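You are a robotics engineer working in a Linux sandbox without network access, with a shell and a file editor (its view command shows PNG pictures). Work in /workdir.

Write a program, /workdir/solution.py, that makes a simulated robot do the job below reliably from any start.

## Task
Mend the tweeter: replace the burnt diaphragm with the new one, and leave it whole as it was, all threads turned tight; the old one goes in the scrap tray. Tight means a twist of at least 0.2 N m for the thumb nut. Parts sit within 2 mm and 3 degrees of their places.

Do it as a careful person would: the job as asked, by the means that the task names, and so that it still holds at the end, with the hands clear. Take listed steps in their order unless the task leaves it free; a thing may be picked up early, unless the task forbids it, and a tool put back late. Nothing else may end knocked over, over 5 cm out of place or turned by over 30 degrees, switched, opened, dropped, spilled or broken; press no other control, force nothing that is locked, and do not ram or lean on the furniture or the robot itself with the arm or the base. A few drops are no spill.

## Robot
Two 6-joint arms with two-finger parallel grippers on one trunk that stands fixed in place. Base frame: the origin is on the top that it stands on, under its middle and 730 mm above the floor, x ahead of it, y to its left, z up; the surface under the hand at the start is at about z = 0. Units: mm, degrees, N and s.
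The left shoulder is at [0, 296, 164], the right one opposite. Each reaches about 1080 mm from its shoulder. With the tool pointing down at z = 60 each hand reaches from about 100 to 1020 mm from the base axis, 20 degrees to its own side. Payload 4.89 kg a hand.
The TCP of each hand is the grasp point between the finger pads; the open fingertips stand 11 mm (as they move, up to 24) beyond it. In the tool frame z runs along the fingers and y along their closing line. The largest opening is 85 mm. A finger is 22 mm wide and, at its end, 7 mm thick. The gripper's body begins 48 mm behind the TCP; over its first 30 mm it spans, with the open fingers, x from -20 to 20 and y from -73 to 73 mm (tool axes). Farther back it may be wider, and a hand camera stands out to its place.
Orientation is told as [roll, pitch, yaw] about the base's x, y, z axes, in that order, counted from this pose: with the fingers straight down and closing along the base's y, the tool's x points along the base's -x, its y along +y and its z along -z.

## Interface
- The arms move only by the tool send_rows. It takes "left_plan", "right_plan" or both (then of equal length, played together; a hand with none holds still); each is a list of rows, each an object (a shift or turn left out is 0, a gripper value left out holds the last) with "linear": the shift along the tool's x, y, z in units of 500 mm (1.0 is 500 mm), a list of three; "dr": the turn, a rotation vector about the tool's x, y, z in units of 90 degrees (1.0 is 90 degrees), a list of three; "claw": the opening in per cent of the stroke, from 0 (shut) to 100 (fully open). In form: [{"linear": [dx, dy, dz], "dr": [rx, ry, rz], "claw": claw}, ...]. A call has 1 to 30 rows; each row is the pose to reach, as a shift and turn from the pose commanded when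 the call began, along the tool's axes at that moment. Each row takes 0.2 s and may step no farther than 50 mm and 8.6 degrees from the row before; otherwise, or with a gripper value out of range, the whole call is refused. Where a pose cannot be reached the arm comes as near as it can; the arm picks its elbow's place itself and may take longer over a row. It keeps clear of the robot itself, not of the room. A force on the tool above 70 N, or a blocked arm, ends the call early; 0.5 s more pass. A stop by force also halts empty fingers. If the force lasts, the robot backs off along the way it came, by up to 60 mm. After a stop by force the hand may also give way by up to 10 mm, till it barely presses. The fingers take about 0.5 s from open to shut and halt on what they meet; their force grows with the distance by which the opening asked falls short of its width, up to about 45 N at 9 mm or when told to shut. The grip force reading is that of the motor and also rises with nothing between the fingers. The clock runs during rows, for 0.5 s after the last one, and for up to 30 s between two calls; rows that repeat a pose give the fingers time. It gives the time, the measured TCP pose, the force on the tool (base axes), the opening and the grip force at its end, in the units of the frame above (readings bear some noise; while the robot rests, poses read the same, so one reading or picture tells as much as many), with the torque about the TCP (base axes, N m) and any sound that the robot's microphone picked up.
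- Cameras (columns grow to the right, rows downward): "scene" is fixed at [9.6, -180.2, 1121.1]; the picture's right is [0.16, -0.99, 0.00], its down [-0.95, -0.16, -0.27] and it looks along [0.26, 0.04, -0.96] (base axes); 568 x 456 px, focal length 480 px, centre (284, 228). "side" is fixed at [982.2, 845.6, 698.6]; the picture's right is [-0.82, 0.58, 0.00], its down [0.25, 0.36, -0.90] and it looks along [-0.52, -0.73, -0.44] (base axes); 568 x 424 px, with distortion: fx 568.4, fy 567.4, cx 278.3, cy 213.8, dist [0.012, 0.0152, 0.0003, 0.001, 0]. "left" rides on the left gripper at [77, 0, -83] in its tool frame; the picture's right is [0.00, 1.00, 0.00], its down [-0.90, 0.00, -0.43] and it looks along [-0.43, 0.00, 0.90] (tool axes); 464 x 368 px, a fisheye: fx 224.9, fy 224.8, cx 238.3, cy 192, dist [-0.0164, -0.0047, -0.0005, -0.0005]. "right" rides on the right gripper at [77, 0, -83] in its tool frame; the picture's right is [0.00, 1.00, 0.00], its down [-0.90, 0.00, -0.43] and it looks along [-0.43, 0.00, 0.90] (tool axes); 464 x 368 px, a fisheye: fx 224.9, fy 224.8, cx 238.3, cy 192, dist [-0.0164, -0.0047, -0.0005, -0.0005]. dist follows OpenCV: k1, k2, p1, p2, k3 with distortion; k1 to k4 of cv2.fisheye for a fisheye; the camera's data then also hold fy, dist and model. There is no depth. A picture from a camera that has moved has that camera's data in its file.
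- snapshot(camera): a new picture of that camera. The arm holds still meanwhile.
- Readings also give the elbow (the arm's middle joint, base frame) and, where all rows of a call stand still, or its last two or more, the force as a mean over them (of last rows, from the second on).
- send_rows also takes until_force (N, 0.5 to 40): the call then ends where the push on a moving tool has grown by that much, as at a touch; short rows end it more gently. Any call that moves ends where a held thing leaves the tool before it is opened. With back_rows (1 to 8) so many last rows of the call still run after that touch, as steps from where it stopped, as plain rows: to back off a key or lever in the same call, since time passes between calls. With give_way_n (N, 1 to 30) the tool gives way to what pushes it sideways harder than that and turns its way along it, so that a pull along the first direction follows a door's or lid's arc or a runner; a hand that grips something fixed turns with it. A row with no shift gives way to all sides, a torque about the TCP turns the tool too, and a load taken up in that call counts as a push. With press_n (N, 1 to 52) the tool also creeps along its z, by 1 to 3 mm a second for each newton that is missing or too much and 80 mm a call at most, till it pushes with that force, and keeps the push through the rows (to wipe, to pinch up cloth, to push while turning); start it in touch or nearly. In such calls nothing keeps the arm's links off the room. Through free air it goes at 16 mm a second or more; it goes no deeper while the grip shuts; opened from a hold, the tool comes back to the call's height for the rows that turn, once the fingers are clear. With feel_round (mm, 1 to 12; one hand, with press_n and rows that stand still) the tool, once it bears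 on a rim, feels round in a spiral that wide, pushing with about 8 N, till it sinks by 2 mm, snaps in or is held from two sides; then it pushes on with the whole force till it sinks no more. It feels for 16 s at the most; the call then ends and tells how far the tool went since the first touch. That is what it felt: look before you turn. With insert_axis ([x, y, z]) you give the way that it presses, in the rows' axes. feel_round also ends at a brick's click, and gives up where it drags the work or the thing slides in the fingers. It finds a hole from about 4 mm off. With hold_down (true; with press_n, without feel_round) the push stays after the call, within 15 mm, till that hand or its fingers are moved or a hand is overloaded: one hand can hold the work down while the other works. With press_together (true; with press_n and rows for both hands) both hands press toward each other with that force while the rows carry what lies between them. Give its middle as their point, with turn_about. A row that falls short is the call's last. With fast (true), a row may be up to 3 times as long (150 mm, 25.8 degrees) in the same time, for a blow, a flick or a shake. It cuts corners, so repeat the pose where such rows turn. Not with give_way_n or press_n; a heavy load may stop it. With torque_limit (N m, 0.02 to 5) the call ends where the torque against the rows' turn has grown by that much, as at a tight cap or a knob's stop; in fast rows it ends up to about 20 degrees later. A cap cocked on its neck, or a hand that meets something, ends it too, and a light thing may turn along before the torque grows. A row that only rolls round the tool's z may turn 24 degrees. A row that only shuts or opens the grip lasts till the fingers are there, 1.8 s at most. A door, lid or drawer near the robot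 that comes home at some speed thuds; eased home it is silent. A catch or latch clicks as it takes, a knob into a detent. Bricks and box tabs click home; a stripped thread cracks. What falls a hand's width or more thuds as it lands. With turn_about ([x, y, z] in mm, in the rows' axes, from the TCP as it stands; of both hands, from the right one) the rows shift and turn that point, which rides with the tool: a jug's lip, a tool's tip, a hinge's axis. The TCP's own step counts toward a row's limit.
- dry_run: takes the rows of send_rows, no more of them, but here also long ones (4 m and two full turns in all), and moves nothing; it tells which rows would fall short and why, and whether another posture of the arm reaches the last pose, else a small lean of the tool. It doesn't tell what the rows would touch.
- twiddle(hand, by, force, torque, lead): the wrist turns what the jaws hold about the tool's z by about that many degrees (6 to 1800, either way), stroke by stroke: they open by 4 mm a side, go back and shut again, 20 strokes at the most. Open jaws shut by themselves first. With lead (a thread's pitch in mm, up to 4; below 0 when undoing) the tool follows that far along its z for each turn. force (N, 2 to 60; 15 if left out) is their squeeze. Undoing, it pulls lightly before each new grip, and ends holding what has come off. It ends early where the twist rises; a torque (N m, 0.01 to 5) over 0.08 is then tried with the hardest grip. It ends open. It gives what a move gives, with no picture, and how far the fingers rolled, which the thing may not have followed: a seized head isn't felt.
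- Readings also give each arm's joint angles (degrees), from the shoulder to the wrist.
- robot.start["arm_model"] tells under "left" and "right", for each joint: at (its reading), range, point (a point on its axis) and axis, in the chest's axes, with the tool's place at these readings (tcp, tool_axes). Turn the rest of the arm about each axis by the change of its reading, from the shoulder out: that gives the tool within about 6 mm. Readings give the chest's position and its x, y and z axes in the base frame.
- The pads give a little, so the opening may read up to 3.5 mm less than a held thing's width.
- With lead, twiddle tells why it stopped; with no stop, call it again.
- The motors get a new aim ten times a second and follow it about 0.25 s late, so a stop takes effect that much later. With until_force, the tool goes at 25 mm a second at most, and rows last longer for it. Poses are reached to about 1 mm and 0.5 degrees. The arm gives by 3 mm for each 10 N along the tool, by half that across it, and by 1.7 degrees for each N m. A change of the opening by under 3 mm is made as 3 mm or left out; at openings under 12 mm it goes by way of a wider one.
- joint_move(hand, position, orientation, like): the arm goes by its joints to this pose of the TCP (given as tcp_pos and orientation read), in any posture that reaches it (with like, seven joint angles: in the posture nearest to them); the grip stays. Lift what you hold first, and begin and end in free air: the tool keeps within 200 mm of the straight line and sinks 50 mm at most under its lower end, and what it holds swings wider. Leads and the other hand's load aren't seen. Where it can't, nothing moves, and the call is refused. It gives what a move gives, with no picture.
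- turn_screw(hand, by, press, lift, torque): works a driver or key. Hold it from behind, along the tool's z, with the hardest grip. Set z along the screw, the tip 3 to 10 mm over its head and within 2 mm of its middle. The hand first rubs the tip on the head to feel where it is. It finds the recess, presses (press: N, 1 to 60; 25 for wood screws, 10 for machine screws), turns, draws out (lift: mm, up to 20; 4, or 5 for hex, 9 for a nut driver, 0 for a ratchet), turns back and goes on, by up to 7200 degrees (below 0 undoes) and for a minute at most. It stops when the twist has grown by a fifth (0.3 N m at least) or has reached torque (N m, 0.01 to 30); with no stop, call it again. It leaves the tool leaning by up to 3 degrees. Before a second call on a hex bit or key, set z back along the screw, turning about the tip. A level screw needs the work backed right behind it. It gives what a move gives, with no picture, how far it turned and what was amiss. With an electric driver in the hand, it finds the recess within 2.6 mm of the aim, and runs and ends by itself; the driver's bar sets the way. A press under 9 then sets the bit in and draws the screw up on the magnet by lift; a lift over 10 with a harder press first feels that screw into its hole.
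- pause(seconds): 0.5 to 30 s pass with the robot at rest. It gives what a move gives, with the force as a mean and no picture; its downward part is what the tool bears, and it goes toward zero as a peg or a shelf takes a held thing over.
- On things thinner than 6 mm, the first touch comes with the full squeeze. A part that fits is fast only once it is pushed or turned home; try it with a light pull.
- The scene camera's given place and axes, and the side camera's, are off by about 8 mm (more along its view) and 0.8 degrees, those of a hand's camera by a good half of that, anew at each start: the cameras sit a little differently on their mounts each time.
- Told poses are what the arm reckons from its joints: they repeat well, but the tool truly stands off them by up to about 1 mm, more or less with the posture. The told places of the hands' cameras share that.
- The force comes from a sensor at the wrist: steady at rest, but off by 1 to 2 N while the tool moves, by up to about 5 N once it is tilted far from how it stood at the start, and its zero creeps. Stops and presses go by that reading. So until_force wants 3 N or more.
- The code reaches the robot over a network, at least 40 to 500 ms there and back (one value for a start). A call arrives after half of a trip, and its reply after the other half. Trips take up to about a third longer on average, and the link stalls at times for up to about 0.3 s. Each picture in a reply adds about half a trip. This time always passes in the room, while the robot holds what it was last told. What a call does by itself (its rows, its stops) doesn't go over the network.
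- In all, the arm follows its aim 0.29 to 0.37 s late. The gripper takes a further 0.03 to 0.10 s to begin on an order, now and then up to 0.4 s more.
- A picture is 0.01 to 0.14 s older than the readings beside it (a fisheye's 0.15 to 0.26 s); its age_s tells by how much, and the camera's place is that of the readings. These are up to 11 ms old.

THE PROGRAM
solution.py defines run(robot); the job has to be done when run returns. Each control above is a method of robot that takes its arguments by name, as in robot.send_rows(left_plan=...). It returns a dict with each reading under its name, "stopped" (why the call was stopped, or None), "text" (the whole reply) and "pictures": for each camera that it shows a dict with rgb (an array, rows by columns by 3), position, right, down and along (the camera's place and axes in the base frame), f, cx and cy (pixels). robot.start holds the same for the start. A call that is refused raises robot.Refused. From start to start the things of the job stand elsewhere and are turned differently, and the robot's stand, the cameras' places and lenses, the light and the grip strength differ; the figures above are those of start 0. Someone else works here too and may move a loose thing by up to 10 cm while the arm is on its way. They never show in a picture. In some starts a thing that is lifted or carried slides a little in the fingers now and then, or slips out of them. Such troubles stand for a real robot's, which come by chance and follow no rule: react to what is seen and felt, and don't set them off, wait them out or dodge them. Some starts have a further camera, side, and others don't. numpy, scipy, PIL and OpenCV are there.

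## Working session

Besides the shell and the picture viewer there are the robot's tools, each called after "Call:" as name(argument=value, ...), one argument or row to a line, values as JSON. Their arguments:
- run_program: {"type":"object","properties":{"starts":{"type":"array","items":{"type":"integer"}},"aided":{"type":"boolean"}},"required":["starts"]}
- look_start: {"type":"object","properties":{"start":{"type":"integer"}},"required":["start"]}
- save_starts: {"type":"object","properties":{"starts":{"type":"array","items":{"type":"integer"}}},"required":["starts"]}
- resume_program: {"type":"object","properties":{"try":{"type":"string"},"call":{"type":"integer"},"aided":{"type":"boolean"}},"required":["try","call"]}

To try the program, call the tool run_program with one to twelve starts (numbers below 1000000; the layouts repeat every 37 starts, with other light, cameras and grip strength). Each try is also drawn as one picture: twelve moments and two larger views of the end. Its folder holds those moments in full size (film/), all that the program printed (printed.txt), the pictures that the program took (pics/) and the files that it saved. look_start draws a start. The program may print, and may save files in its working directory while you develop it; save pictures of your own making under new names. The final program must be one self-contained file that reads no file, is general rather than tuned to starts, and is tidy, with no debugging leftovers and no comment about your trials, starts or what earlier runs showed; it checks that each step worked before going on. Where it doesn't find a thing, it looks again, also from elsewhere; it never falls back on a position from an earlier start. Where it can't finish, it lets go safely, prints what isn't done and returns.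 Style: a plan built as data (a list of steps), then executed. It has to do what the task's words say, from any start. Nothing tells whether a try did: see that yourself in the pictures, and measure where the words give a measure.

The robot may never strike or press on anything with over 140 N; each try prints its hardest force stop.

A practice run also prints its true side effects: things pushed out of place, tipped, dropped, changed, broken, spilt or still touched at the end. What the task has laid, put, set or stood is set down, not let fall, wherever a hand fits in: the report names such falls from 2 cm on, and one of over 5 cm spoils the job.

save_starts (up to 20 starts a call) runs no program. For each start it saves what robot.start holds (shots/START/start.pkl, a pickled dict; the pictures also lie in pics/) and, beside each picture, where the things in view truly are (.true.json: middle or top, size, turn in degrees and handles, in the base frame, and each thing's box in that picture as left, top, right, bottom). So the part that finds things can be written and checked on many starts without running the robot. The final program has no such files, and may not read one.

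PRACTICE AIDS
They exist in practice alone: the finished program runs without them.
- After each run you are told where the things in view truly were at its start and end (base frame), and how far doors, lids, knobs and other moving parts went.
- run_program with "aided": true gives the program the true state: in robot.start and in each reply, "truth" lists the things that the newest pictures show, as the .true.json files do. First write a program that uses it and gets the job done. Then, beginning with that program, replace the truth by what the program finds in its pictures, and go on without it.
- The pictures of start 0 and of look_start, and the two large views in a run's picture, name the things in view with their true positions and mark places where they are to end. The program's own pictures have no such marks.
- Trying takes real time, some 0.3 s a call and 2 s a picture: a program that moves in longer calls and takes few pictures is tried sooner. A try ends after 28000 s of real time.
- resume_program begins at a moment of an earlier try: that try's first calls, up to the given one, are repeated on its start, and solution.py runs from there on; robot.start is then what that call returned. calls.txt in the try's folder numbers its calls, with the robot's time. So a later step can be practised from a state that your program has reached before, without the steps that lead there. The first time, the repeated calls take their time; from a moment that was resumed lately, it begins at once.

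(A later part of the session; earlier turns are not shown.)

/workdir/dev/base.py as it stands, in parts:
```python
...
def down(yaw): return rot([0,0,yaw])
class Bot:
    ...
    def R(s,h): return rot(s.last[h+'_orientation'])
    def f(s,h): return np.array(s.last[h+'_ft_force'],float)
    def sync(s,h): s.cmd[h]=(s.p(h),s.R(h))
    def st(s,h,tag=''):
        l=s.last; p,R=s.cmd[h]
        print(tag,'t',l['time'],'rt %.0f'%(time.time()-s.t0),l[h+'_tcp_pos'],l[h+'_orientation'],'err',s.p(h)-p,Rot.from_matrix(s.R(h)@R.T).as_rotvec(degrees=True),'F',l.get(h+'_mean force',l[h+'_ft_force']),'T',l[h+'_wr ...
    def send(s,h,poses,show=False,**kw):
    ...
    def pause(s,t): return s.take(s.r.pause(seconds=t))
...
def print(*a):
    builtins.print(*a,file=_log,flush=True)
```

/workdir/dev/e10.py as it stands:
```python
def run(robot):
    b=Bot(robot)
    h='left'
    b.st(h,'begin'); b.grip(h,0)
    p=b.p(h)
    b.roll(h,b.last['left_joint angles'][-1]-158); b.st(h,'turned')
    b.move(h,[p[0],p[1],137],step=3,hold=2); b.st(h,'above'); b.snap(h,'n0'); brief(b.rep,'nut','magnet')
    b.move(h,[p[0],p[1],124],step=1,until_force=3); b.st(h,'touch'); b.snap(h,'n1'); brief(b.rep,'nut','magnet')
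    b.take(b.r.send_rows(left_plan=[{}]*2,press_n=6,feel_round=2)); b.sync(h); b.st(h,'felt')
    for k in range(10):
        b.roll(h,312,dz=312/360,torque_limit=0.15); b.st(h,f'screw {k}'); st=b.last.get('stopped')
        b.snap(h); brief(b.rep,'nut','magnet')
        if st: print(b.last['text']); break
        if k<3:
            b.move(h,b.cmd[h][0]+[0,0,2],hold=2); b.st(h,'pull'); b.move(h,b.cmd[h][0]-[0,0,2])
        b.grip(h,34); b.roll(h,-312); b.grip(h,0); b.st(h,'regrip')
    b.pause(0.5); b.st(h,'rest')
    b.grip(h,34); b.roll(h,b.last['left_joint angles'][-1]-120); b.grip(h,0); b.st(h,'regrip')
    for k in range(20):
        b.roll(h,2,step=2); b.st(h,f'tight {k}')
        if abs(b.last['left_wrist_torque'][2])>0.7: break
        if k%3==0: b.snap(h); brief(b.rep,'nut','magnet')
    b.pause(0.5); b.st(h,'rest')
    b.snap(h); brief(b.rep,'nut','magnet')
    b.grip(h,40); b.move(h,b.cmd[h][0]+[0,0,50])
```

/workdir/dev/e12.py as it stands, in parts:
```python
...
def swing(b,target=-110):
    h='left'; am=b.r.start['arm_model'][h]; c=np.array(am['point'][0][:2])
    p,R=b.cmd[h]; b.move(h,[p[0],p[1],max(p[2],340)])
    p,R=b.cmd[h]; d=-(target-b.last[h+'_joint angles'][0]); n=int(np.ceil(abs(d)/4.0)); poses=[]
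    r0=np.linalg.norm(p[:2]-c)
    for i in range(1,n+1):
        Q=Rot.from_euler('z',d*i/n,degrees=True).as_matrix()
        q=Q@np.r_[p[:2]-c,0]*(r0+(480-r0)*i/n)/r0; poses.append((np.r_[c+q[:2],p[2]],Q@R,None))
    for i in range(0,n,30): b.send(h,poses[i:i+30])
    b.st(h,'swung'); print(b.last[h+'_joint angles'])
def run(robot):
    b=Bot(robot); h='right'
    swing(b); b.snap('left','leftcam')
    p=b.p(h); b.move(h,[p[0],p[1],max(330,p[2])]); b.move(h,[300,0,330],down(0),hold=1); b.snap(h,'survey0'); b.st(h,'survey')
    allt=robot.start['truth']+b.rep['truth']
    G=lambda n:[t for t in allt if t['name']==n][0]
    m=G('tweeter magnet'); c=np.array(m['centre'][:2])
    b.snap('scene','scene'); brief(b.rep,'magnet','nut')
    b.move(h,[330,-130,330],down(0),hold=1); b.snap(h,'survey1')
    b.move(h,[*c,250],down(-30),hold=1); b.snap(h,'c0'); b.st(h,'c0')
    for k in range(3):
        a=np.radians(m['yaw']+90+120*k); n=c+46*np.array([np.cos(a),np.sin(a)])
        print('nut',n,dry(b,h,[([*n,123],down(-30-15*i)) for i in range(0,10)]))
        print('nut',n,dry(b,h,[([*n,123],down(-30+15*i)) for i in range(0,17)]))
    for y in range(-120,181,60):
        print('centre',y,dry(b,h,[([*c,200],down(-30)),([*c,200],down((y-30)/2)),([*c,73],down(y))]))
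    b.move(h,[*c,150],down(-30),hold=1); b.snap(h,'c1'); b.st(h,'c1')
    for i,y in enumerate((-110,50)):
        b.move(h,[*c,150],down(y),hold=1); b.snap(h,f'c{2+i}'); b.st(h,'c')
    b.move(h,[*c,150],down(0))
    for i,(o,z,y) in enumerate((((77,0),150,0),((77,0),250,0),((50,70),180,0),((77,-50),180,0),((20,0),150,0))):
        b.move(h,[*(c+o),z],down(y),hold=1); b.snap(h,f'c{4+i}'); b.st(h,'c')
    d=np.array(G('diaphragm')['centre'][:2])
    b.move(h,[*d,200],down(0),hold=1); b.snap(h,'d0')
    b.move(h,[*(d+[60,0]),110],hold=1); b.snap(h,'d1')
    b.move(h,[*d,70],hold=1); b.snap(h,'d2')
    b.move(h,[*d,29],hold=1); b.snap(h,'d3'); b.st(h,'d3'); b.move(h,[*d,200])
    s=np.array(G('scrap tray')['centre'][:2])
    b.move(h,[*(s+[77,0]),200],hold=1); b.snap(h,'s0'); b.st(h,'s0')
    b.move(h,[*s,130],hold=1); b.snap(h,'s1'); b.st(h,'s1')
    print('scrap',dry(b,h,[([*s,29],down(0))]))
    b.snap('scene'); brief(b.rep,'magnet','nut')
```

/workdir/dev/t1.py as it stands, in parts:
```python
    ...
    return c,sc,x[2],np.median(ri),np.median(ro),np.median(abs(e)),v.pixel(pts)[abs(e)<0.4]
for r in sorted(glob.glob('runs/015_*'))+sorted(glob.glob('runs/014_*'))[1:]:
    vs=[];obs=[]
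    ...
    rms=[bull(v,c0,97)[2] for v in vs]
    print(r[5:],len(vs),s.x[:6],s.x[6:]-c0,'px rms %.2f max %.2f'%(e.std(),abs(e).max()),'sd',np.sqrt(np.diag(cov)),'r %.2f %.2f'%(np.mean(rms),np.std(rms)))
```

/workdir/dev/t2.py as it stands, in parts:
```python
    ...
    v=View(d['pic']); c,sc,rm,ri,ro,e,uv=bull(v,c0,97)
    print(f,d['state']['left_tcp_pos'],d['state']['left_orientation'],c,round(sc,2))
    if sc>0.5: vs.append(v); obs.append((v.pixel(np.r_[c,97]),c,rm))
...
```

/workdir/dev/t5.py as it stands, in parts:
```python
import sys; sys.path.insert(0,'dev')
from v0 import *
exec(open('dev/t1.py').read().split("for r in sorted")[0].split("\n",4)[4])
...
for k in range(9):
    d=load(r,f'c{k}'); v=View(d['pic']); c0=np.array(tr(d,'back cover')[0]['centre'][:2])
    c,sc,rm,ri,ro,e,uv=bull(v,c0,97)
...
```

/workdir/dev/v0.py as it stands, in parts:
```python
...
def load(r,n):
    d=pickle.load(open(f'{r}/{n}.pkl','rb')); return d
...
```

View /workdir/v/m1.png

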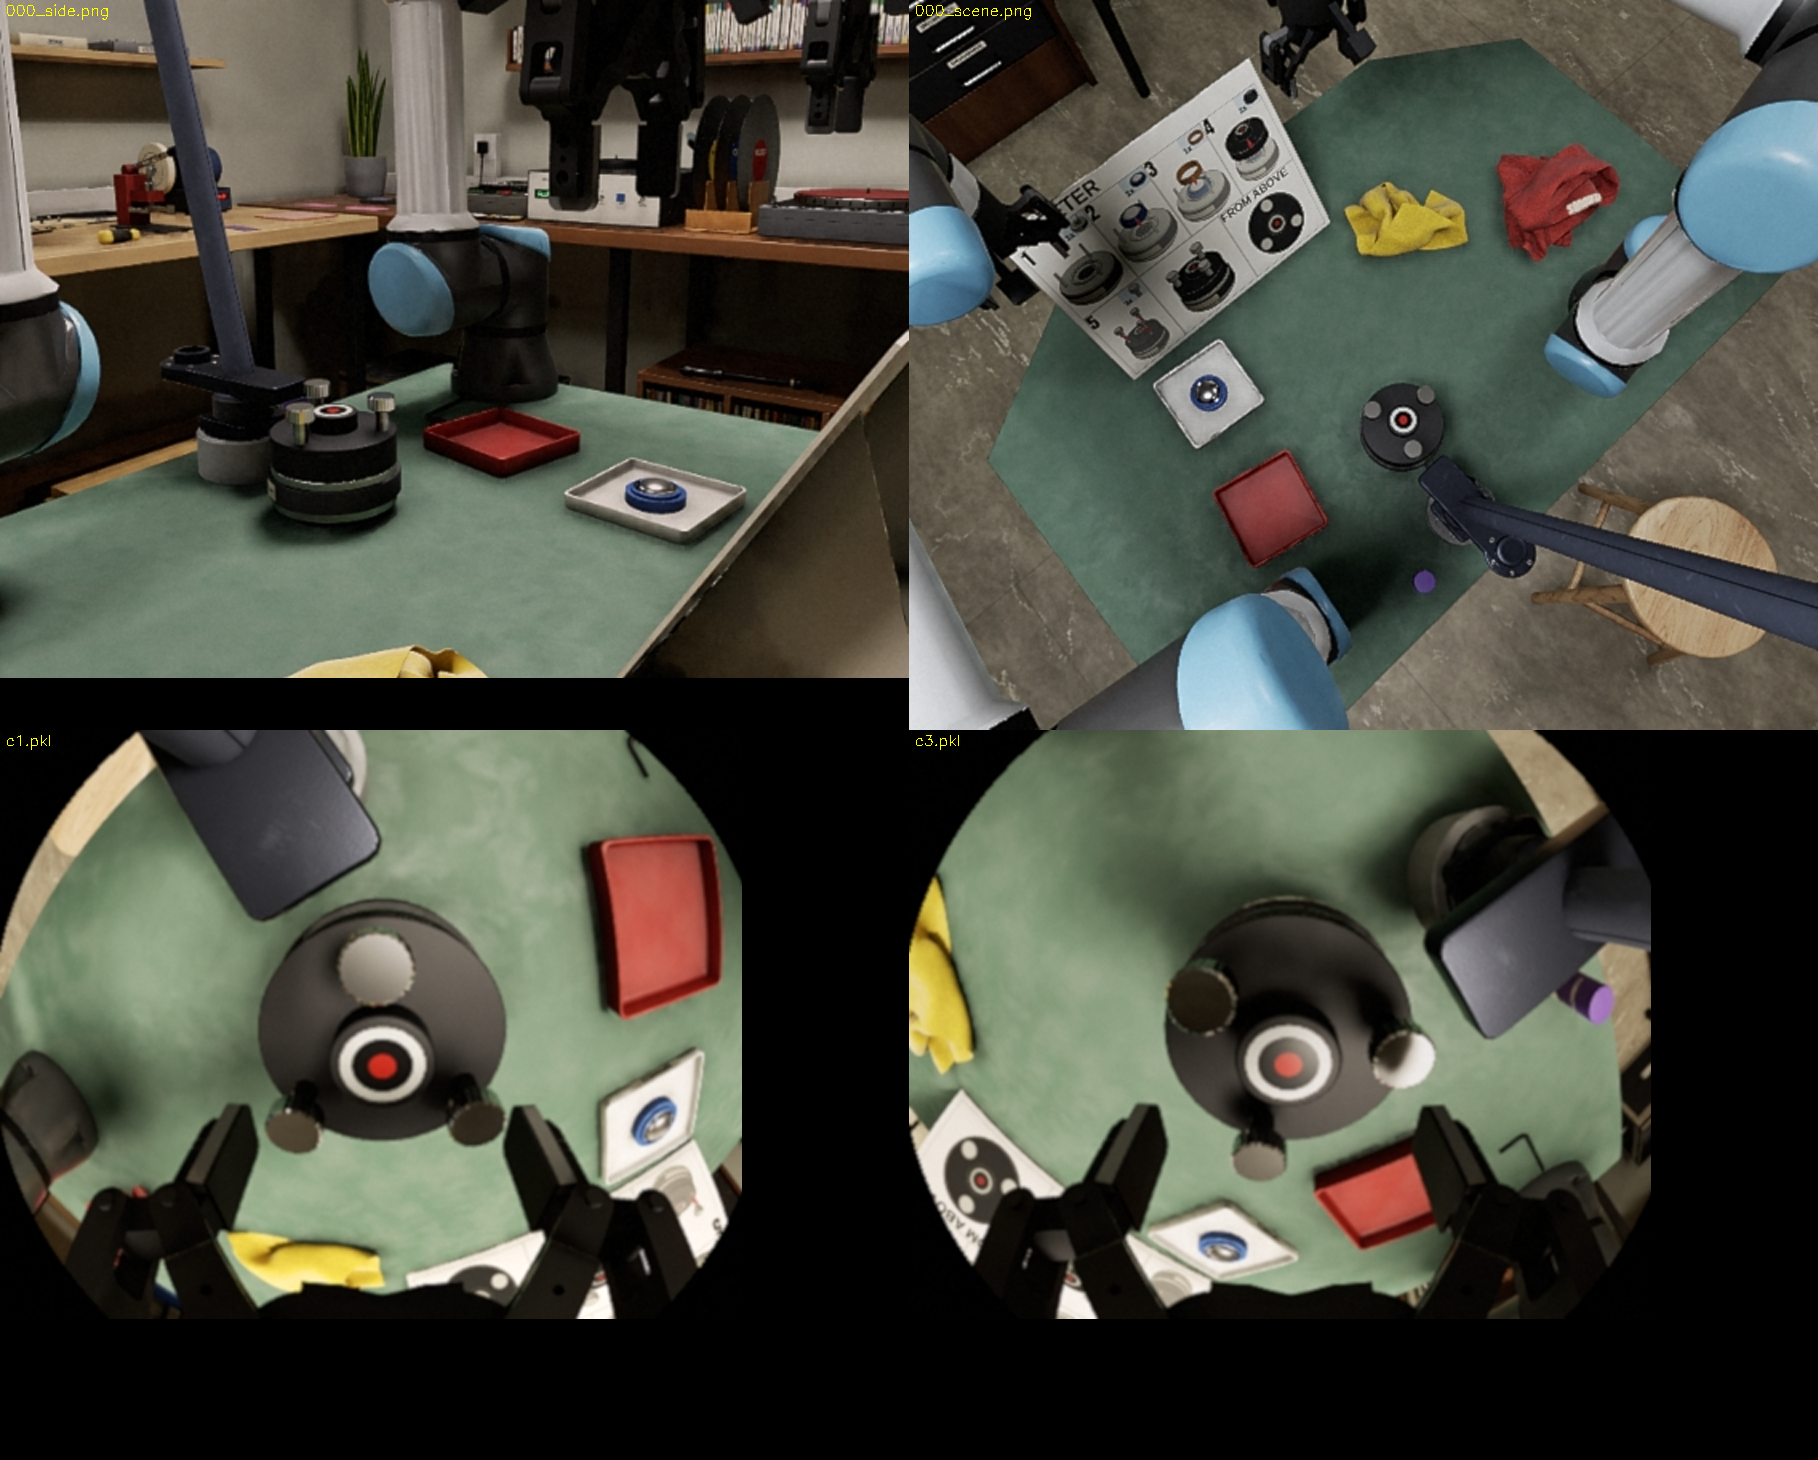

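```bash
cd /workdir; sed -i 's/^from v0 import \*/from v0 import *\nfrom scipy.ndimage import gaussian_filter1d/' dev/t5.py; python3 dev/t5.py; python3 - <<'E'
import pickle,numpy as np
for s in range(0,37):
    d=pickle.load(open(f'/workdir/shots/{s}/start.pkl','rb'))
    print(s,np.round(d['pictures']['scene']['position']),end=' | ')
E
```

```text
(array([ 72.72, -25.99, 105.18]), array([ 0.45,  0.43,  0.47, -0.44]))
(array([ 73.25,  24.93, 107.7 ]), array([-0.83, -1.02, -1.33,  1.13]))
{'scene': array([  34.6,  156.2, 1029.4]), 'right': array([ 445.4, -205.2,  416.9]), 'left': array([437.4, 227.4, 447.1]), 'side': array([ 726.2, -627.8,  360.8])}
{'scene': array([   9.6, -180.2, 1121.1]), 'right': array([ 489.1, -492.1,  407.1]), 'left': array([485. ,  31.6, 413.5]), 'side': array([982.2, 845.6, 698.6])}
0 [  10. -180. 1121.] | 1 [ 208. -150. 1143.] | 2 [  6. 139. 988.] | 3 [ -47.   18. 1056.] | 4 [ 119. -211. 1186.] | 5 [  24.  -34. 1065.] | 6 [  46.   10. 1004.] | 7 [  16.  114. 1047.] | 8 [  37.   66. 1060.] | 9 [  35.  156. 1029.] | 10 [  74. -125. 1032.] | 11 [ -10.  -44. 1057.] | 12 [ 89. -86. 995.] | 13 [  39.  162. 1001.] | 14 [ -17. -162. 1128.] | 15 [ -28. -154. 1030.] | 16 [  37.   73. 1044.] | 17 [ 28. -83. 990.] | 18 [-34.  46. 965.] | 19 [  83.   98. 1017.] | 20 [  12. -131.  993.] | 21 [  72.    5. 1019.] | 22 [  69.  113. 1066.] | 23 [  -8. -151. 1058.] | 24 [  11.   -3. 1016.] | 25 [ -79.  -94. 1053.] | 26 [ -25.  -28. 1025.] | 27 [ 259.  109. 1053.] | 28 [  28. -102. 1053.] | 29 [ 248. -113. 1026.] | 30 [  60. -245.  961.] | 31 [ -60.   36. 1074.] | 32 [ -94.  108. 1038.] | 33 [-159.   -8. 1321.] | 34 [   8. -207. 1092.] | 35 [  19.  -32. 1049.] | 36 [  39.  -11. 1022.] | 
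```

```bash
cd /workdir; cat > src/main.py <<'E'
"""Replace the burnt diaphragm of a tweeter.

The right hand does the work, fingers straight down, and finds everything with
its own camera. PLAN, at the end of the file, lists the steps; each looks before
it acts, checks its result and is tried again if something goes wrong.
Units are mm, degrees, N and N m, in the base frame.
"""
import re
from dataclasses import dataclass, replace
from itertools import chain

import cv2
import numpy as np
from scipy.optimize import least_squares
from scipy.spatial.transform import Rotation

# The bench.
BENCH_MIDDLE, BENCH_REACH = np.array([270.0, 0.0]), np.array([230.0, 400.0])
VANTAGE_POINTS = [(200, -60), (290, 60), (250, -220), (250, 220)]  # for the camera
SURVEY_HEIGHT = 330.0
TRAVEL_HEIGHT = 170.0  # a part carried this high clears the whole tweeter
MAST_ROOM = 65.0  # kept between the hand camera and the mast at the origin
MAT_COLOUR = np.array([0.82, 1.0, 0.83])
TRAY_SIDE, TRAY_RIM, TRAY_FLOOR = 130.0, 24.0, 4.0

# The tweeter.
MAGNET_RADIUS = 63.5
STUD_CIRCLE = 46.0
THREAD_PITCH, THREAD_TURNS = 1.0, 6.0
SNUG_TWIST, TIGHT_TWIST, AIMED_TWIST = 0.15, 0.26, 0.34

# The hand.
CAMERA_ARM = 77.0  # from the TCP to the camera, seen from above
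BODY_RADIUS, CAMERA_RADIUS = 80.0, 38.0
FINGERTIP = 24.0  # the most that the fingers stand out beyond the TCP
STROKE = 85.0
SQUEEZE = 10.0  # asking this much less than a thing's width gives the full grip

ATTEMPTS = 4


class Trouble(Exception):
    """Something did not go as it should."""


def heading(degrees):
    """The level unit vector (or vectors) in that direction."""
    angle = np.radians(degrees)
    return np.stack([np.cos(angle), np.sin(angle)], -1)


def wrap(degrees, period):
    """The equivalent angle nearest to zero."""
    return (degrees + period / 2) % period - period / 2


def distance(a, b):
    return np.linalg.norm(np.subtract(a, b), axis=-1)


# ---------------------------------------------------------------- seeing


class View:
    """A picture from the hand's fisheye camera, read at points of the room."""

    def __init__(self, picture, mount, gains):
        self.picture = picture
        self.rgb = picture["rgb"].astype(np.float32) * np.float32(gains)
        self.remount(mount)

    def remount(self, mount):
        """Correct the told place of the camera by a shift and a turn in its own axes."""
        told = np.column_stack([self.picture[key] for key in ("right", "down", "along")])
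        self.eye = self.picture["position"] + told @ mount[:3]
        self.axes = told @ Rotation.from_rotvec(mount[3:], degrees=True).as_matrix()

    def pixel(self, xy, z):
        lens = self.picture
        ray = (xy - self.eye[:2]) @ self.axes[:2] + (z - self.eye[2]) * self.axes[2]
        aside = np.hypot(ray[..., 0], ray[..., 1]) + 1e-9
        angle = np.arctan2(aside, ray[..., 2])
        scale = angle * np.polyval([*lens["dist"][::-1], 1.0], angle**2) / aside
        return [lens["cx"], lens["cy"]] + ray[..., :2] * scale[..., None] * [lens["f"], lens["fy"]]

    def colours(self, xy, z):
        """The colours at a two-dimensional array of points, all at height z."""
        where = self.pixel(xy, z).astype(np.float32)
        return cv2.remap(self.rgb, where, None, cv2.INTER_CUBIC).clip(0, None)


def grid(middle, reach, step):
    """Points that cover a rectangle, `reach` to each side of its middle."""
    xs, ys = (np.arange(-half, half + step / 2, step) for half in np.broadcast_to(reach, 2))
    return np.stack(np.meshgrid(xs, ys, indexing="ij"), -1) + middle


def spokes(middle, radii):
    """Points on 72 spokes about a middle, and the spokes' directions."""
    ways = heading(np.arange(0, 360, 5))
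    return middle + ways[:, None] * radii[:, None], ways


def tint(main, *others):
    """How far one colour channel stands above the others, as a share of it."""
    return (main - np.maximum.reduce(others)) / (main + 12)


def light(rgb):
    return rgb.mean(-1) / 128


def dark(rgb):
    return -np.log(rgb.mean(-1) + 12) / 2


def mat(rgb):
    return np.clip(tint(rgb[..., 1], rgb[..., 0], rgb[..., 2]) / 0.08 - 0.4, 0, 1)


def not_mat(rgb):
    return 1 - mat(rgb)


def red(rgb):
    return np.clip(tint(rgb[..., 0], rgb[..., 1], rgb[..., 2]) / 0.3, 0, 1)


def blue(rgb):
    return np.clip(tint(rgb[..., 2], rgb[..., 0], rgb[..., 1]) / 0.3, 0, 1)


def orange(rgb):
    warm = np.minimum(tint(rgb[..., 0], rgb[..., 1]), tint(rgb[..., 1], rgb[..., 2]))
    return np.clip(warm / 0.25, 0, 1)


def white_balance(view):
    """The gains that give the bench mat, most of what is in view, its own colour."""
    seen = view.colours(grid(view.eye[:2], 150, 4), 0).reshape(-1, 3) + 1
    return MAT_COLOUR / np.median(seen / seen[:, 1:2], axis=0)


def fit_rims(view, middle, z, radii):
    """The middle of concentric edges at height z, from a guess good to about a millimetre."""
    across = np.linspace(-2.5, 2.5, 21)
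    for _ in range(4):
        terms, offsets, trust = [], [], []
        for rim, radius in enumerate(radii):
            points, ways = spokes(middle, radius + across)
            seen = view.colours(points, z)
            contrast = distance(seen[:, :4].mean(1), seen[:, -4:].mean(1))
            seen = seen**2.2  # the lens blurs light, not pixel values
            inner, outer = seen[:, :4].mean(1, keepdims=True), seen[:, -4:].mean(1, keepdims=True)
            inside = ((seen - outer) * (inner - outer)).sum(-1) / (((inner - outer) ** 2).sum(-1) + 1)
            offsets.append((inside.clip(0, 1).mean(1) - 0.5) * np.ptp(across))
            trust.append(contrast / (contrast + 30))
            terms.append(np.column_stack([ways, np.eye(len(radii))[[rim] * len(ways)]]))
        terms, offsets, trust = map(np.concatenate, (terms, offsets, trust))
        fit = least_squares(lambda x: trust * (terms @ x - offsets), np.zeros(terms.shape[1]),
                            loss="cauchy", f_scale=0.15)
        middle = middle + fit.x[:2]
    return middle


@dataclass(frozen=True)
class Round:
    """How a round thing looks from above."""

    cue: callable  # turns colours into the value that the bands give
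    height: float  # of the face seen, over the thing's underside
    bands: tuple  # (outer radius, value), from the middle outward
    rims: tuple  # radii of its sharp edges
    least: float  # the least match that counts

    def match(self, view, points, base):
        """For each point of a 1 mm grid, how well the thing would fit there, up to 1."""
        outer, values = np.array(self.bands).T
        radius = distance(grid(0, outer[-1], 1), 0)
        disc = np.float32(radius < outer[-1])
        disc /= disc.sum()
        pattern = np.interp(radius, np.ravel([outer - 0.7, outer + 0.7], "F")[:-1],
                            np.ravel([values, np.roll(values, -1)], "F")[:-1])
        pattern -= (pattern * disc).sum()
        seen = np.float32(self.cue(view.colours(points, base + self.height)))
        spread = cv2.filter2D(seen**2, -1, disc) - cv2.filter2D(seen, -1, disc) ** 2
        shared = cv2.filter2D(seen, -1, np.float32(pattern * disc))
        return shared / np.sqrt((spread + 0.002) * (pattern**2 * disc).sum())

    def find(self, view, around, reach, base, taken=()):
        """Its middle within `reach` of `around` and not at a `taken` place, or None."""
        points = grid(around, np.add(reach, self.bands[-1][0]), 1)
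        match = self.match(view, points, base)
        match[(abs(points - around) > reach).any(-1)] = 0
        for place in taken:
            match[distance(points, place) < 15] = 0
        if match.max() < self.least:
            return None
        best = points.reshape(-1, 2)[match.argmax()]
        return fit_rims(view, best, base + self.height, self.rims)


class RedTray:
    """How the scrap tray looks from above: red, square and of a known size."""

    @staticmethod
    def find(view, around, reach, base, taken=()):
        points = grid(around, np.add(reach, TRAY_SIDE), 1)
        mask = cv2.blur(red(view.colours(points, base + TRAY_RIM)), (3, 3)) > 0.6
        for outline in cv2.findContours(np.uint8(mask), cv2.RETR_EXTERNAL, cv2.CHAIN_APPROX_SIMPLE)[0]:
            (column, row), sides, _ = cv2.minAreaRect(outline)
            sized = all(0.9 < side / TRAY_SIDE < 1.2 for side in sides)
            if sized and cv2.contourArea(outline) > 0.9 * np.prod(sides):
                return points[0, 0] + (row, column)
        return None


BULLSEYE = Round(light, 49, ((5.6, 0.35), (13, 0), (18.1, 1), (23, 0)), (13, 18.1), 0.7)
NUT_HEAD = Round(not_mat, 34, ((13, 1), (21, 0)), (13,), 0.6)
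ORANGE_RING = Round(orange, 14, ((22.5, 0), (29, 1), (36, 0)), (29,), 0.5)
BLUE_FLANGE = Round(blue, 12, ((20, 0), (29, 1), (36, 0)), (29,), 0.6)
BURNT_DISC = Round(dark, 12, ((29, 1), (40, 0)), (29,), 0.5)
DARK_PLUG = Round(dark, 0, ((18, 1), (28, 0)), (18,), 0.5)


def nut_direction(views, middle, z):
    """The direction, modulo 120, in which the rims of the nuts' heads show best."""
    turns = np.arange(0, 360, 0.25)
    places = middle + STUD_CIRCLE * heading(turns)
    ways = heading(np.arange(0, 360, 7.5))
    edge = 0
    for view in views:
        inner, outer = (view.colours(places[:, None] + radius * ways, z) for radius in (12.2, 13.8))
        edge = edge + np.sqrt(distance(inner, outer)).mean(1)
    edge = edge.reshape(3, -1).sum(0)
    near = edge.argmax() + np.arange(-4, 5)
    curve = np.polyfit(near * 0.25, edge.take(near, mode="wrap"), 2)
    return -curve[1] / (2 * curve[0])


def hole_direction(view, middle, z):
    """The direction, modulo 120, of the cover's three holes."""
    turns = np.arange(0, 360, 0.25)
    places = middle + STUD_CIRCLE * heading(turns)
    ways = heading(np.arange(0, 360, 30))
    inner, outer = (dark(view.colours(places[:, None] + radius * ways, z)).mean(1) for radius in (2.2, 5.0))
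    depth = (inner - outer).reshape(3, -1).sum(0)
    near = depth.argmax() + np.arange(-8, 9)
    curve = np.polyfit(near * 0.25, depth.take(near, mode="wrap"), 2)
    return -curve[1] / (2 * curve[0])


def fit_mount(views, sightings, middle, z):
    """The camera's offset from its told place, from pixels that all show one point at height z."""

    def errors(guess):
        for view in views:
            view.remount(guess[:6])
        missed = [view.pixel(guess[6:], z) - pixel for view, pixel in zip(views, sightings)]
        return np.r_[np.ravel(missed) / 0.3, guess[:3] / 4, guess[3:6] / 0.5]

    fit = least_squares(errors, np.r_[np.zeros(6), middle], loss="soft_l1")
    if np.median(abs(errors(fit.x)[:-6])) > 2:
        raise Trouble("the views of the cover don't agree")
    return fit.x[:6], fit.x[6:]


# ---------------------------------------------------------------- moving


def tool_axes(roll, pitch, yaw):
    return Rotation.from_euler("xyz", [roll, pitch, yaw], degrees=True).as_matrix() * [-1, 1, -1]


class Hand:
    """One arm, fingers down. Every move is reckoned from the measured pose."""

    def __init__(self, robot, side):
        self.robot, self.side = robot, side
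        model = robot.start["arm_model"][side]
        self.foot = np.array(model["point"][0][:2])
        self.senses = np.round([model["axis"][0][2], model["axis"][-1][2]])  # of shoulder and wrist
        self.wrist_range = model["range"][-1]
        self.read(robot.start)

    def read(self, reply):
        def told(name):
            return np.array(reply[f"{self.side}_{name}"], float)

        self.pos = told("tcp_pos")
        self.axes = tool_axes(*told("orientation"))
        self.joints = told("joint angles")[[0, -1]]
        turned = self.senses @ self.joints  # tells which full turn the wrist is in
        self.yaw = turned + wrap(told("orientation")[2] - turned, 360)
        self.width = float(told("grip_width"))
        self.twist = told("wrist_torque")[2]
        self.push = told("mean force" if f"{self.side}_mean force" in reply else "ft_force")[2]

    def rows(self, path):
        return [{"linear": (self.axes.T @ (pos - self.pos) / 500).tolist(),
                 "dr": (Rotation.from_matrix(self.axes.T @ tool_axes(0, 0, yaw)).as_rotvec(degrees=True)
                        / 90).tolist()} for pos, yaw in path]

    def send(self, rows, **options):
        """Play rows; returns why they were stopped, if they were."""
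        reply = self.robot.send_rows(**{f"{self.side}_plan": rows}, **options)
        self.read(reply)
        return reply["stopped"]

    def follow(self, path, **options):
        """Go through (position, yaw) poses and come to rest; returns why it stopped, if it did."""
        for first in range(0, len(path), 20):
            rows = self.rows(path[first:first + 20])
            stopped = self.send(rows + rows[-1:], **options)
            if stopped:
                return stopped
        return None

    def line(self, pos, yaw, step):
        pos, turn = np.array(pos, float), yaw - self.yaw
        count = int(np.ceil(max(distance(pos, self.pos) / step, abs(turn) / 8, 1)))
        return [(self.pos + (pos - self.pos) * share, self.yaw + turn * share)
                for share in np.arange(1, count + 1) / count]

    def move(self, pos, yaw, step=40):
        stopped = self.follow(self.line(pos, yaw, step))
        if stopped:
            raise Trouble(f"a move was stopped: {stopped}")

    def rise(self, z, step=40):
        if self.pos[2] < z - 0.5:
            self.move([*self.pos[:2], z], self.yaw, step)

    def travel(self, xy, z, yaw):
        """Go to a pose by way of the travel height."""
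        if self.pos[2] < TRAVEL_HEIGHT - 25:
            self.rise(TRAVEL_HEIGHT)
        self.move([*xy, max(z, TRAVEL_HEIGHT - 20)], yaw)

    def lower(self, z, step, force):
        """Go straight down to z, or till it touches; returns whether it touched."""
        return bool(self.follow(self.line([*self.pos[:2], z], self.yaw, step), until_force=force))

    def settle(self, xy, z, yaw, point=(0, 0, 0)):
        """Stop with a point of the tool exactly over xy.

        Friction in the joints leaves an error that repeats for the same approach,
        so the approach is repeated with that error taken off.
        """
        outward = (xy - self.foot) / distance(xy, self.foot)
        detour = np.array([-2.5 * outward[1], 2.5 * outward[0], 4])
        for _ in range(5):
            goal = np.array([*(xy - (tool_axes(0, 0, yaw) @ point)[:2]), z])
            self.follow([(goal + detour, yaw)] * 2 + [(goal, yaw)])
            missed = distance((self.pos + self.axes @ point)[:2], xy)
            if missed < 0.2 and abs(self.yaw - yaw) < 0.3:
                return
        if missed > 1.5:
            raise Trouble("the hand can't get to its place")

    def roll(self, yaw, z, **options):
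        """Turn the wrist alone to a yaw while going to height z; returns whether it was stopped."""
        turn, sink = self.yaw - yaw, self.pos[2] - z
        count = int(np.ceil(max(abs(turn) / 23.5, 1)))
        return bool(self.send([{"linear": [0, 0, sink * share / 500], "dr": [0, 0, turn * share / 90]}
                               for share in np.arange(1, count + 1) / count], **options))

    def grip(self, width):
        self.send([{"claw": 100 * width / STROKE}])

    def rest(self):
        self.read(self.robot.pause(seconds=0.5))

    def reachable(self, path):
        """For each pose of a path, whether the arm gets there with its camera clear of the mast."""
        text = self.robot.dry_run(**{f"{self.side}_plan": self.rows(path)})["text"]
        listed = re.search(r"fall short: rows? ([\d, ]+)", text)
        short = [int(row) for row in re.findall(r"\d+", listed[1])] if listed else []
        return [row not in short and distance(pos[:2], CAMERA_ARM * heading(yaw)) > MAST_ROOM
                for row, (pos, yaw) in enumerate(path, 1)]

    def free_yaws(self, pos):
        """The widest range of yaws through which the wrist can turn at a place near the hand."""
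        middle = self.senses[0] * self.joints[0]
        yaws = middle + np.linspace(*self.wrist_range, 29)[1:-1]
        runs = [[]]
        for yaw, free in zip(yaws, self.reachable([(np.array(pos), yaw) for yaw in yaws])):
            runs[-1].append(yaw) if free else runs.append([])
        widest = max(runs, key=len)
        if len(widest) < 3:
            raise Trouble("the wrist has no room to turn")
        return widest[0] + 4, widest[-1] - 4


# ---------------------------------------------------------------- the job


@dataclass(eq=False)
class Thing:
    """Something to be found, with where it was last seen."""

    name: str
    look: object
    base: float = 0.0  # height of its underside
    xy: np.ndarray = None


@dataclass(eq=False)
class Part(Thing):
    """A part of the tweeter. Heights are those of its underside."""

    seat: float = 0.0  # its height when in place
    entry: float = 0.0  # its height where it meets the tweeter if it misses its seat
    tall: float = 0.0
    radius: float = 0.0
    width: float = 0.0  # where the fingers take it
    hold: float = 0.0  # of the TCP over its underside
    room: float = 0.0  # radius of the free bench that it and the fingers need
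    stud: int = None  # which stud, for a nut
    fitted: bool = True


NUT = Part("nut", NUT_HEAD, seat=79, entry=89, tall=34, radius=13, width=26, hold=44, room=45)
COVER = Part("cover", BULLSEYE, seat=48, entry=64, tall=49, radius=60, width=46, hold=57, room=72)
RING = Part("ring", ORANGE_RING, seat=60, entry=63.5, tall=14, radius=29, width=58, hold=22, room=62)
DIAPHRAGM = Part("diaphragm", BLUE_FLANGE, seat=48, entry=51, tall=23, radius=29, width=58, hold=25, room=62)

# Where to try a part that misses its seat: offsets (x, y, yaw), nearest first.
SEARCH = [(0, 0, 0)] + [(*(radius * heading(turn)), 0) for radius, step in ((0.7, 60), (1.4, 30))
                        for turn in range(0, 360, step)]

# Poses of the TCP from which the cover's bullseye calibrates the camera: offset, height, yaw.
CALIBRATION_POSES = [((77, 0), 250, 0), ((50, 70), 180, 0), ((77, -50), 180, 0), ((77, 0), 150, 0),
                     ((0, 0), 150, -30), ((0, 0), 150, -110), ((0, 0), 150, 50), ((0, 0), 150, 120),
                     ((0, 0), 250, 60)]


class Job:
    """What is known of the bench, and the steps of the repair."""

    def __init__(self, robot):
        self.robot = robot
        self.hand = Hand(robot, "right")
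        self.mount, self.gains = np.zeros(6), np.ones(3)
        self.beside = np.array([CAMERA_ARM, 0.0])  # from the camera to the TCP at yaw 0
        self.bench = grid(BENCH_MIDDLE, BENCH_REACH, 4)
        self.free = np.zeros(self.bench.shape[:2], bool)

        self.nuts = [replace(NUT, name=f"nut {stud + 1}", stud=stud) for stud in range(3)]
        self.cover, self.ring = replace(COVER), replace(RING)
        self.burnt = replace(DIAPHRAGM, name="burnt diaphragm", look=BURNT_DISC)
        self.new = replace(DIAPHRAGM, name="new diaphragm", base=TRAY_FLOOR, fitted=False)
        self.parts = {part.name: part for part in (*self.nuts, self.cover, self.ring, self.burnt, self.new)}
        for part in self.parts.values():
            if part.fitted:
                part.base = part.seat
        self.plug = Thing("magnet", DARK_PLUG, base=DIAPHRAGM.seat)
        self.tray = Thing("scrap tray", RedTray)

        self.middle = None  # of the tweeter
        self.studs = None  # direction of the first stud
        self.held = None
        self.underside = np.zeros(3)  # middle of the held part's underside, in tool axes

    # Finding things

    def snapshot(self):
        picture = self.robot.snapshot(camera="right")["pictures"]["right"]
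        return View(picture, self.mount, self.gains)

    def look_at(self, xy, z=TRAVEL_HEIGHT):
        """A picture from straight above, or from a little aside if the cover would block it."""
        aside = (35, 0) if self.held is self.cover else (0, 0)
        self.hand.travel(xy + self.beside + aside, z, 0)
        return self.snapshot()

    def candidates(self, thing, taken):
        """Places where a thing seems to be, from one high vantage point after another."""
        for point in VANTAGE_POINTS:
            view = self.look_at(np.array(point), SURVEY_HEIGHT)
            yield thing.look.find(view, BENCH_MIDDLE, BENCH_REACH, thing.base, taken)

    def locate(self, thing):
        """Measure a thing from straight above, searching the bench if need be; returns that view."""
        taken = [nut.xy for nut in self.nuts if nut is not thing and not nut.fitted and nut is not self.held]
        for guess in chain([thing.xy], self.candidates(thing, taken)):
            for _ in range(3):
                if guess is None:
                    break
                view = self.look_at(guess)
                found = thing.look.find(view, guess, 50, thing.base, taken)
                if found is not None and distance(found, guess) < 6:
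                    thing.xy = found
                    return view
                guess = found
        raise Trouble(f"the {thing.name} can't be found")

    def locate_tweeter(self):
        """Measure the tweeter by the part that lies on top."""
        top = next((part for part in (self.cover, self.ring, self.new, self.burnt) if part.fitted), self.plug)
        top.xy = self.middle
        view = self.locate(top)
        self.middle = top.xy
        if any(nut.fitted for nut in self.nuts):
            seen = nut_direction([view], self.middle, NUT.seat + NUT.tall)
            if abs(wrap(seen - self.studs, 120)) > 0.5:
                self.studs += wrap(seen - self.studs, 120)

    def stud_place(self, nut):
        return self.middle + STUD_CIRCLE * heading(self.studs + 120 * nut.stud)

    def free_spot(self, part):
        """The nearest spot of the bench with room for a part and for the hand."""
        free = self.free.copy()
        for other in self.parts.values():
            if other is not part and not other.fitted and other.xy is not None:
                free &= distance(self.bench, other.xy) > other.radius
        free[[0, -1]] = free[:, [0, -1]] = False
        room = 4 * cv2.distanceTransform(np.uint8(free), cv2.DIST_L2, 5)
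        camera = self.bench - self.beside
        spots = self.bench[(room > part.room)
                           & (distance(self.bench, self.middle) > MAGNET_RADIUS + BODY_RADIUS)
                           & (distance(camera, self.middle) > MAGNET_RADIUS + CAMERA_RADIUS)
                           & (distance(camera, 0) > 2 * MAST_ROOM)
                           & (distance(self.bench, self.hand.foot) > 280)]
        if not len(spots):
            raise Trouble(f"there is no room for the {part.name}")
        return spots[distance(spots, self.middle).argmin()]

    # Handling parts

    def holds(self, part):
        return abs(self.hand.width - part.width) < 3.5

    def squeeze(self, part):
        self.hand.grip(part.width - SQUEEZE)
        if not self.holds(part):
            raise Trouble(f"the fingers don't have the {part.name}")

    def loosen_grip(self, part):
        self.hand.grip(part.width + (9 if part in self.nuts else 12))

    def reach_for(self, part, yaw):
        """Put the open fingers round a part."""
        hand = self.hand
        hand.grip(part.width + 13)
        hand.travel(part.xy, TRAVEL_HEIGHT, yaw)
        above = part.base + part.tall + FINGERTIP + 6
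        hand.move([*part.xy, above + 10], yaw)
        hand.settle(part.xy, above, yaw)
        if not (part.fitted and part in self.nuts):
            if part.look.find(self.snapshot(), part.xy, 3, part.base) is None:
                print(f"the {part.name} is no longer where it was")
        if hand.lower(part.base + part.hold, 3, 5):
            raise Trouble(f"a finger met something at the {part.name}")

    def grasp(self, part, yaw):
        self.reach_for(part, yaw)
        self.squeeze(part)
        self.held = part
        self.underside = self.hand.axes.T @ ([*part.xy, part.base] - self.hand.pos)
        self.underside[1] = 0  # the fingers centre it

    def carried_height(self):
        """How high the held part's underside is."""
        return self.hand.pos[2] - self.underside[2]

    def lift(self, part):
        self.hand.rise(self.hand.pos[2] + 18, step=3)
        part.fitted, part.base = False, 0.0
        self.hand.rise(TRAVEL_HEIGHT, step=20)
        self.check_held()

    def check_held(self):
        if not self.holds(self.held):
            raise Trouble(f"the {self.held.name} slipped out of the fingers")

    def release(self, part, base):
        part.xy, part.base = (self.hand.pos + self.hand.axes @ self.underside)[:2], base
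        self.loosen_grip(part)
        self.held = None
        self.hand.rise(base + part.tall + FINGERTIP + 6, step=8)

    def between_studs(self):
        """A yaw at which the fingers pass between the studs."""
        yaws = sorted(wrap(self.studs, 60) + np.array([-60, 0, 60]), key=abs)
        for yaw in yaws:
            if all(self.hand.reachable([(np.array([*self.middle, z]), yaw) for z in (TRAVEL_HEIGHT, 70)])):
                return yaw
        raise Trouble("the hand can't reach into the tweeter")

    def take(self, part):
        """Get a part into the hand, from the tweeter or from wherever it lies."""
        if not part.fitted:
            view = self.locate(part)
            if part is self.cover:
                self.holes = hole_direction(view, part.xy, part.base + 31)
            self.grasp(part, 0)
            if part is self.cover:
                self.holes -= self.hand.yaw
        elif part in self.nuts:
            self.unscrew(part)
        else:
            self.locate_tweeter()
            self.grasp(part, self.between_studs())
        self.lift(part)

    def set_down(self, part, xy, base):
        hand = self.hand
        hand.travel(xy, TRAVEL_HEIGHT, 0)
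        resting = base + self.underside[2]
        hand.move([*xy, resting + 30], 0, step=20)
        self.check_held()
        touched = hand.lower(resting + 5, 3, 4) or hand.lower(resting - 6, 1, 3)
        self.check_held()
        if not touched:
            raise Trouble(f"the {part.name} met nothing to stand on")
        self.release(part, base)

    def park(self, part):
        """Stand the held part on a spot that is seen to be free."""
        for _ in range(ATTEMPTS):
            spot = self.free_spot(part)
            clear = mat(cv2.blur(self.look_at(spot).colours(self.bench, 0), (2, 2))) > 0.3
            needed = distance(self.bench, spot) < part.radius + 8
            if clear[needed].mean() > 0.97:
                return self.set_down(part, spot, 0)
            self.free &= clear | ~needed
        raise Trouble(f"there is no free spot for the {part.name}")

    def insert(self, part, xy, yaw, depth):
        """Lower the held part till it has sunk to the given height, feeling round for the way in."""
        hand = self.hand
        hand.travel(xy, TRAVEL_HEIGHT, yaw)
        hover = part.entry + 10 + self.underside[2]
        hand.move([*xy, hover + 4], yaw, step=20)
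        for dx, dy, turn in SEARCH:
            hand.settle(xy + (dx, dy), hover, yaw + turn, self.underside)
            self.check_held()
            hand.lower(depth - 3 + self.underside[2], 1, 3)
            if self.carried_height() < (part.entry + depth) / 2:
                hand.lower(depth - 3 + self.underside[2], 0.7, 3)
                self.check_held()
                if self.carried_height() < depth + 1.5:
                    return
            hover = max(self.carried_height(), part.entry) + 3 + self.underside[2]
            hand.rise(hover, step=3)
        raise Trouble(f"the {part.name} doesn't go in")

    # Turning nuts

    def on_thread(self, unloaded):
        """Whether the gripped nut resists a light pull."""
        hand = self.hand
        z = hand.pos[2]
        hand.roll(hand.yaw, z + 2.2)
        hand.rest()
        pulled = unloaded - hand.push > 2
        if pulled:
            hand.roll(hand.yaw, z)
        return pulled

    def unscrew(self, nut):
        hand = self.hand
        self.locate_tweeter()
        nut.xy = self.stud_place(nut)
        hand.grip(nut.width + 13)
        first, last = hand.free_yaws([*nut.xy, nut.seat + nut.hold])
        self.reach_for(nut, first)
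        hand.rest()
        unloaded, start, turns = hand.push, hand.pos[2], 0.0
        while turns < THREAD_TURNS + 4:
            self.squeeze(nut)
            turns += (last - hand.yaw) / 360
            z = start + THREAD_PITCH * min(turns, THREAD_TURNS + 0.5)
            hand.roll(last, z)
            if turns > THREAD_TURNS and not self.on_thread(unloaded):
                self.held, self.underside = nut, np.array([0, 0, nut.hold])
                return
            self.loosen_grip(nut)
            hand.roll(first, z)
        raise Trouble(f"{nut.name} doesn't come off")

    def screw_on(self, nut):
        hand = self.hand
        xy = self.stud_place(nut)
        last, first = hand.free_yaws([*xy, nut.seat + nut.hold])
        hand.rest()
        unloaded = hand.push
        self.insert(nut, xy, first, nut.seat + THREAD_TURNS * THREAD_PITCH)
        start, turns = hand.pos[2], 0.0
        while turns < THREAD_TURNS + 3:
            begun = hand.yaw
            snug = hand.roll(last, hand.pos[2] - THREAD_PITCH * (begun - last) / 360, torque_limit=SNUG_TWIST)
            turns += (begun - hand.yaw) / 360
            if not nut.fitted:
                self.on_thread(unloaded)
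            self.loosen_grip(nut)
            self.held, nut.fitted, nut.base = None, True, nut.seat
            hand.roll(first, start - THREAD_PITCH * min(turns, THREAD_TURNS))
            if snug:
                break
            self.squeeze(nut)
        if abs(turns - THREAD_TURNS) > 1.5:
            raise Trouble(f"{nut.name} didn't run down its thread")
        self.twist_tight(nut, last)

    def twist_tight(self, nut, last):
        """With the open fingers round a nut, turn it in small steps till it resists enough."""
        hand = self.hand
        hand.rest()
        slack, most = hand.twist, 0.0
        self.squeeze(nut)
        for _ in range(25):
            hand.roll(hand.yaw - 2, hand.pos[2])
            most = max(most, hand.twist - slack)
            if most > AIMED_TWIST or hand.yaw < last + 2:
                break
        self.loosen_grip(nut)
        hand.rise(TRAVEL_HEIGHT, step=15)
        if most < TIGHT_TWIST:
            raise Trouble(f"{nut.name} isn't tight")

    # The steps

    def swing_left_arm_aside(self):
        left = Hand(self.robot, "left")
        left.rise(SURVEY_HEIGHT + 10)
        out = left.pos[:2] - left.foot
        turn = left.senses[0] * (-110 - left.joints[0])
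        begun = np.degrees(np.arctan2(out[1], out[0]))
        left.follow([(np.r_[left.foot + np.interp(share, (0, 1), (np.hypot(*out), 480))
                            * heading(begun + turn * share), left.pos[2]], left.yaw + turn * share)
                     for share in np.linspace(0, 1, int(abs(turn) / 4) + 2)[1:]])
        if distance(left.pos[:2], BENCH_MIDDLE) < 600:
            raise Trouble("the left arm is still in the way")

    def survey(self):
        """Map the free bench, and note where the tweeter, the new diaphragm and the tray are."""
        self.hand.rise(SURVEY_HEIGHT)
        self.gains = np.ones(3)
        self.gains = white_balance(self.look_at(BENCH_MIDDLE, SURVEY_HEIGHT))
        for point in VANTAGE_POINTS[:2]:
            view = self.look_at(np.array(point), SURVEY_HEIGHT)
            self.free |= mat(cv2.blur(view.colours(self.bench, 0), (2, 2))) > 0.5
            for thing in (self.cover, self.new, self.tray):
                found = thing.look.find(view, BENCH_MIDDLE, BENCH_REACH, thing.base)
                thing.xy = thing.xy if found is None else found
        self.locate(self.cover)

    def calibrate(self):
        """Find how the camera sits on the hand, from many views of the cover's bullseye."""
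        cover, z = self.cover, self.cover.seat + BULLSEYE.height
        self.locate(cover)
        views, sightings = [], []
        for offset, height, yaw in CALIBRATION_POSES:
            pose = np.r_[cover.xy + offset, height]
            if self.hand.reachable([(pose, yaw)])[0]:
                self.hand.move(pose, yaw)
                view = self.snapshot()
                found = BULLSEYE.find(view, cover.xy, 25, cover.seat)
                if found is not None:
                    views.append(view)
                    sightings.append(view.pixel(found, z))
        if len(views) < 5:
            raise Trouble("the cover was seen too seldom")
        self.mount, self.middle = fit_mount(views, sightings, cover.xy, z)
        self.studs = nut_direction(views, self.middle, NUT.seat + NUT.tall)
        self.beside = (self.look_at(self.middle).eye - self.hand.pos)[:2] * -1

    def remove(self, part):
        self.take(part)
        self.park(part)
        self.locate(part)

    def scrap(self, part):
        self.take(part)
        self.locate(self.tray)
        self.set_down(part, self.tray.xy, TRAY_FLOOR)
        self.locate(self.tray)

    def refit(self, part):
        self.take(part)
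        self.locate_tweeter()
        if part in self.nuts:
            self.look_at(self.stud_place(part))
            return self.screw_on(part)
        yaw = wrap(self.studs - self.holes, 120) if part is self.cover else self.between_studs()
        self.insert(part, self.middle, yaw, part.seat)
        self.release(part, part.seat)
        part.fitted = True
        self.locate_tweeter()

    def check_tight(self, nut):
        self.locate_tweeter()
        nut.xy = self.stud_place(nut)
        self.hand.grip(nut.width + 13)
        last, first = self.hand.free_yaws([*nut.xy, nut.seat + nut.hold])
        first = np.clip(30, min(last + 60, first), first)
        self.reach_for(nut, first)
        self.twist_tight(nut, last)

    def withdraw(self):
        self.hand.rise(SURVEY_HEIGHT)
        self.hand.grip(STROKE)

    def let_go(self):
        """After trouble: put down what is held, and get the hand clear."""
        part, hand = self.held, self.hand
        if part is not None and self.holds(part):
            self.lift(part)
            self.park(part)
        self.held = None
        hand.grip(min(hand.width + 12, STROKE))
        hand.rise(TRAVEL_HEIGHT, step=10)


NUT_NAMES = ["nut 1", "nut 2", "nut 3"]

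# Each step: what it is, the method that does it, and the part that it is done to.
PLAN = [
    ("swing the left arm aside", Job.swing_left_arm_aside, None),
    ("survey the bench", Job.survey, None),
    ("calibrate the camera", Job.calibrate, None),
    *[(f"take off {name}", Job.remove, name) for name in NUT_NAMES],
    ("take off the cover", Job.remove, "cover"),
    ("take out the ring", Job.remove, "ring"),
    ("put the burnt diaphragm in the scrap tray", Job.scrap, "burnt diaphragm"),
    ("fit the new diaphragm", Job.refit, "new diaphragm"),
    ("put the ring back", Job.refit, "ring"),
    ("put the cover back", Job.refit, "cover"),
    *[(f"screw on {name}", Job.refit, name) for name in NUT_NAMES],
    *[(f"check that {name} is tight", Job.check_tight, name) for name in NUT_NAMES],
    ("take the hand away", Job.withdraw, None),
]


def attempt(job, action, *parts):
    """Do one action; returns what went wrong, or None."""
    try:
        action(job, *parts)
    except (Trouble, job.robot.Refused) as trouble:
        return trouble
    return None


def run(robot):
    job = Job(robot)
    for index, (_, action, name) in enumerate(PLAN):
        parts = [job.parts[name]] if name else []
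        for _ in range(ATTEMPTS):
            trouble = attempt(job, action, *parts)
            if trouble is None:
                break
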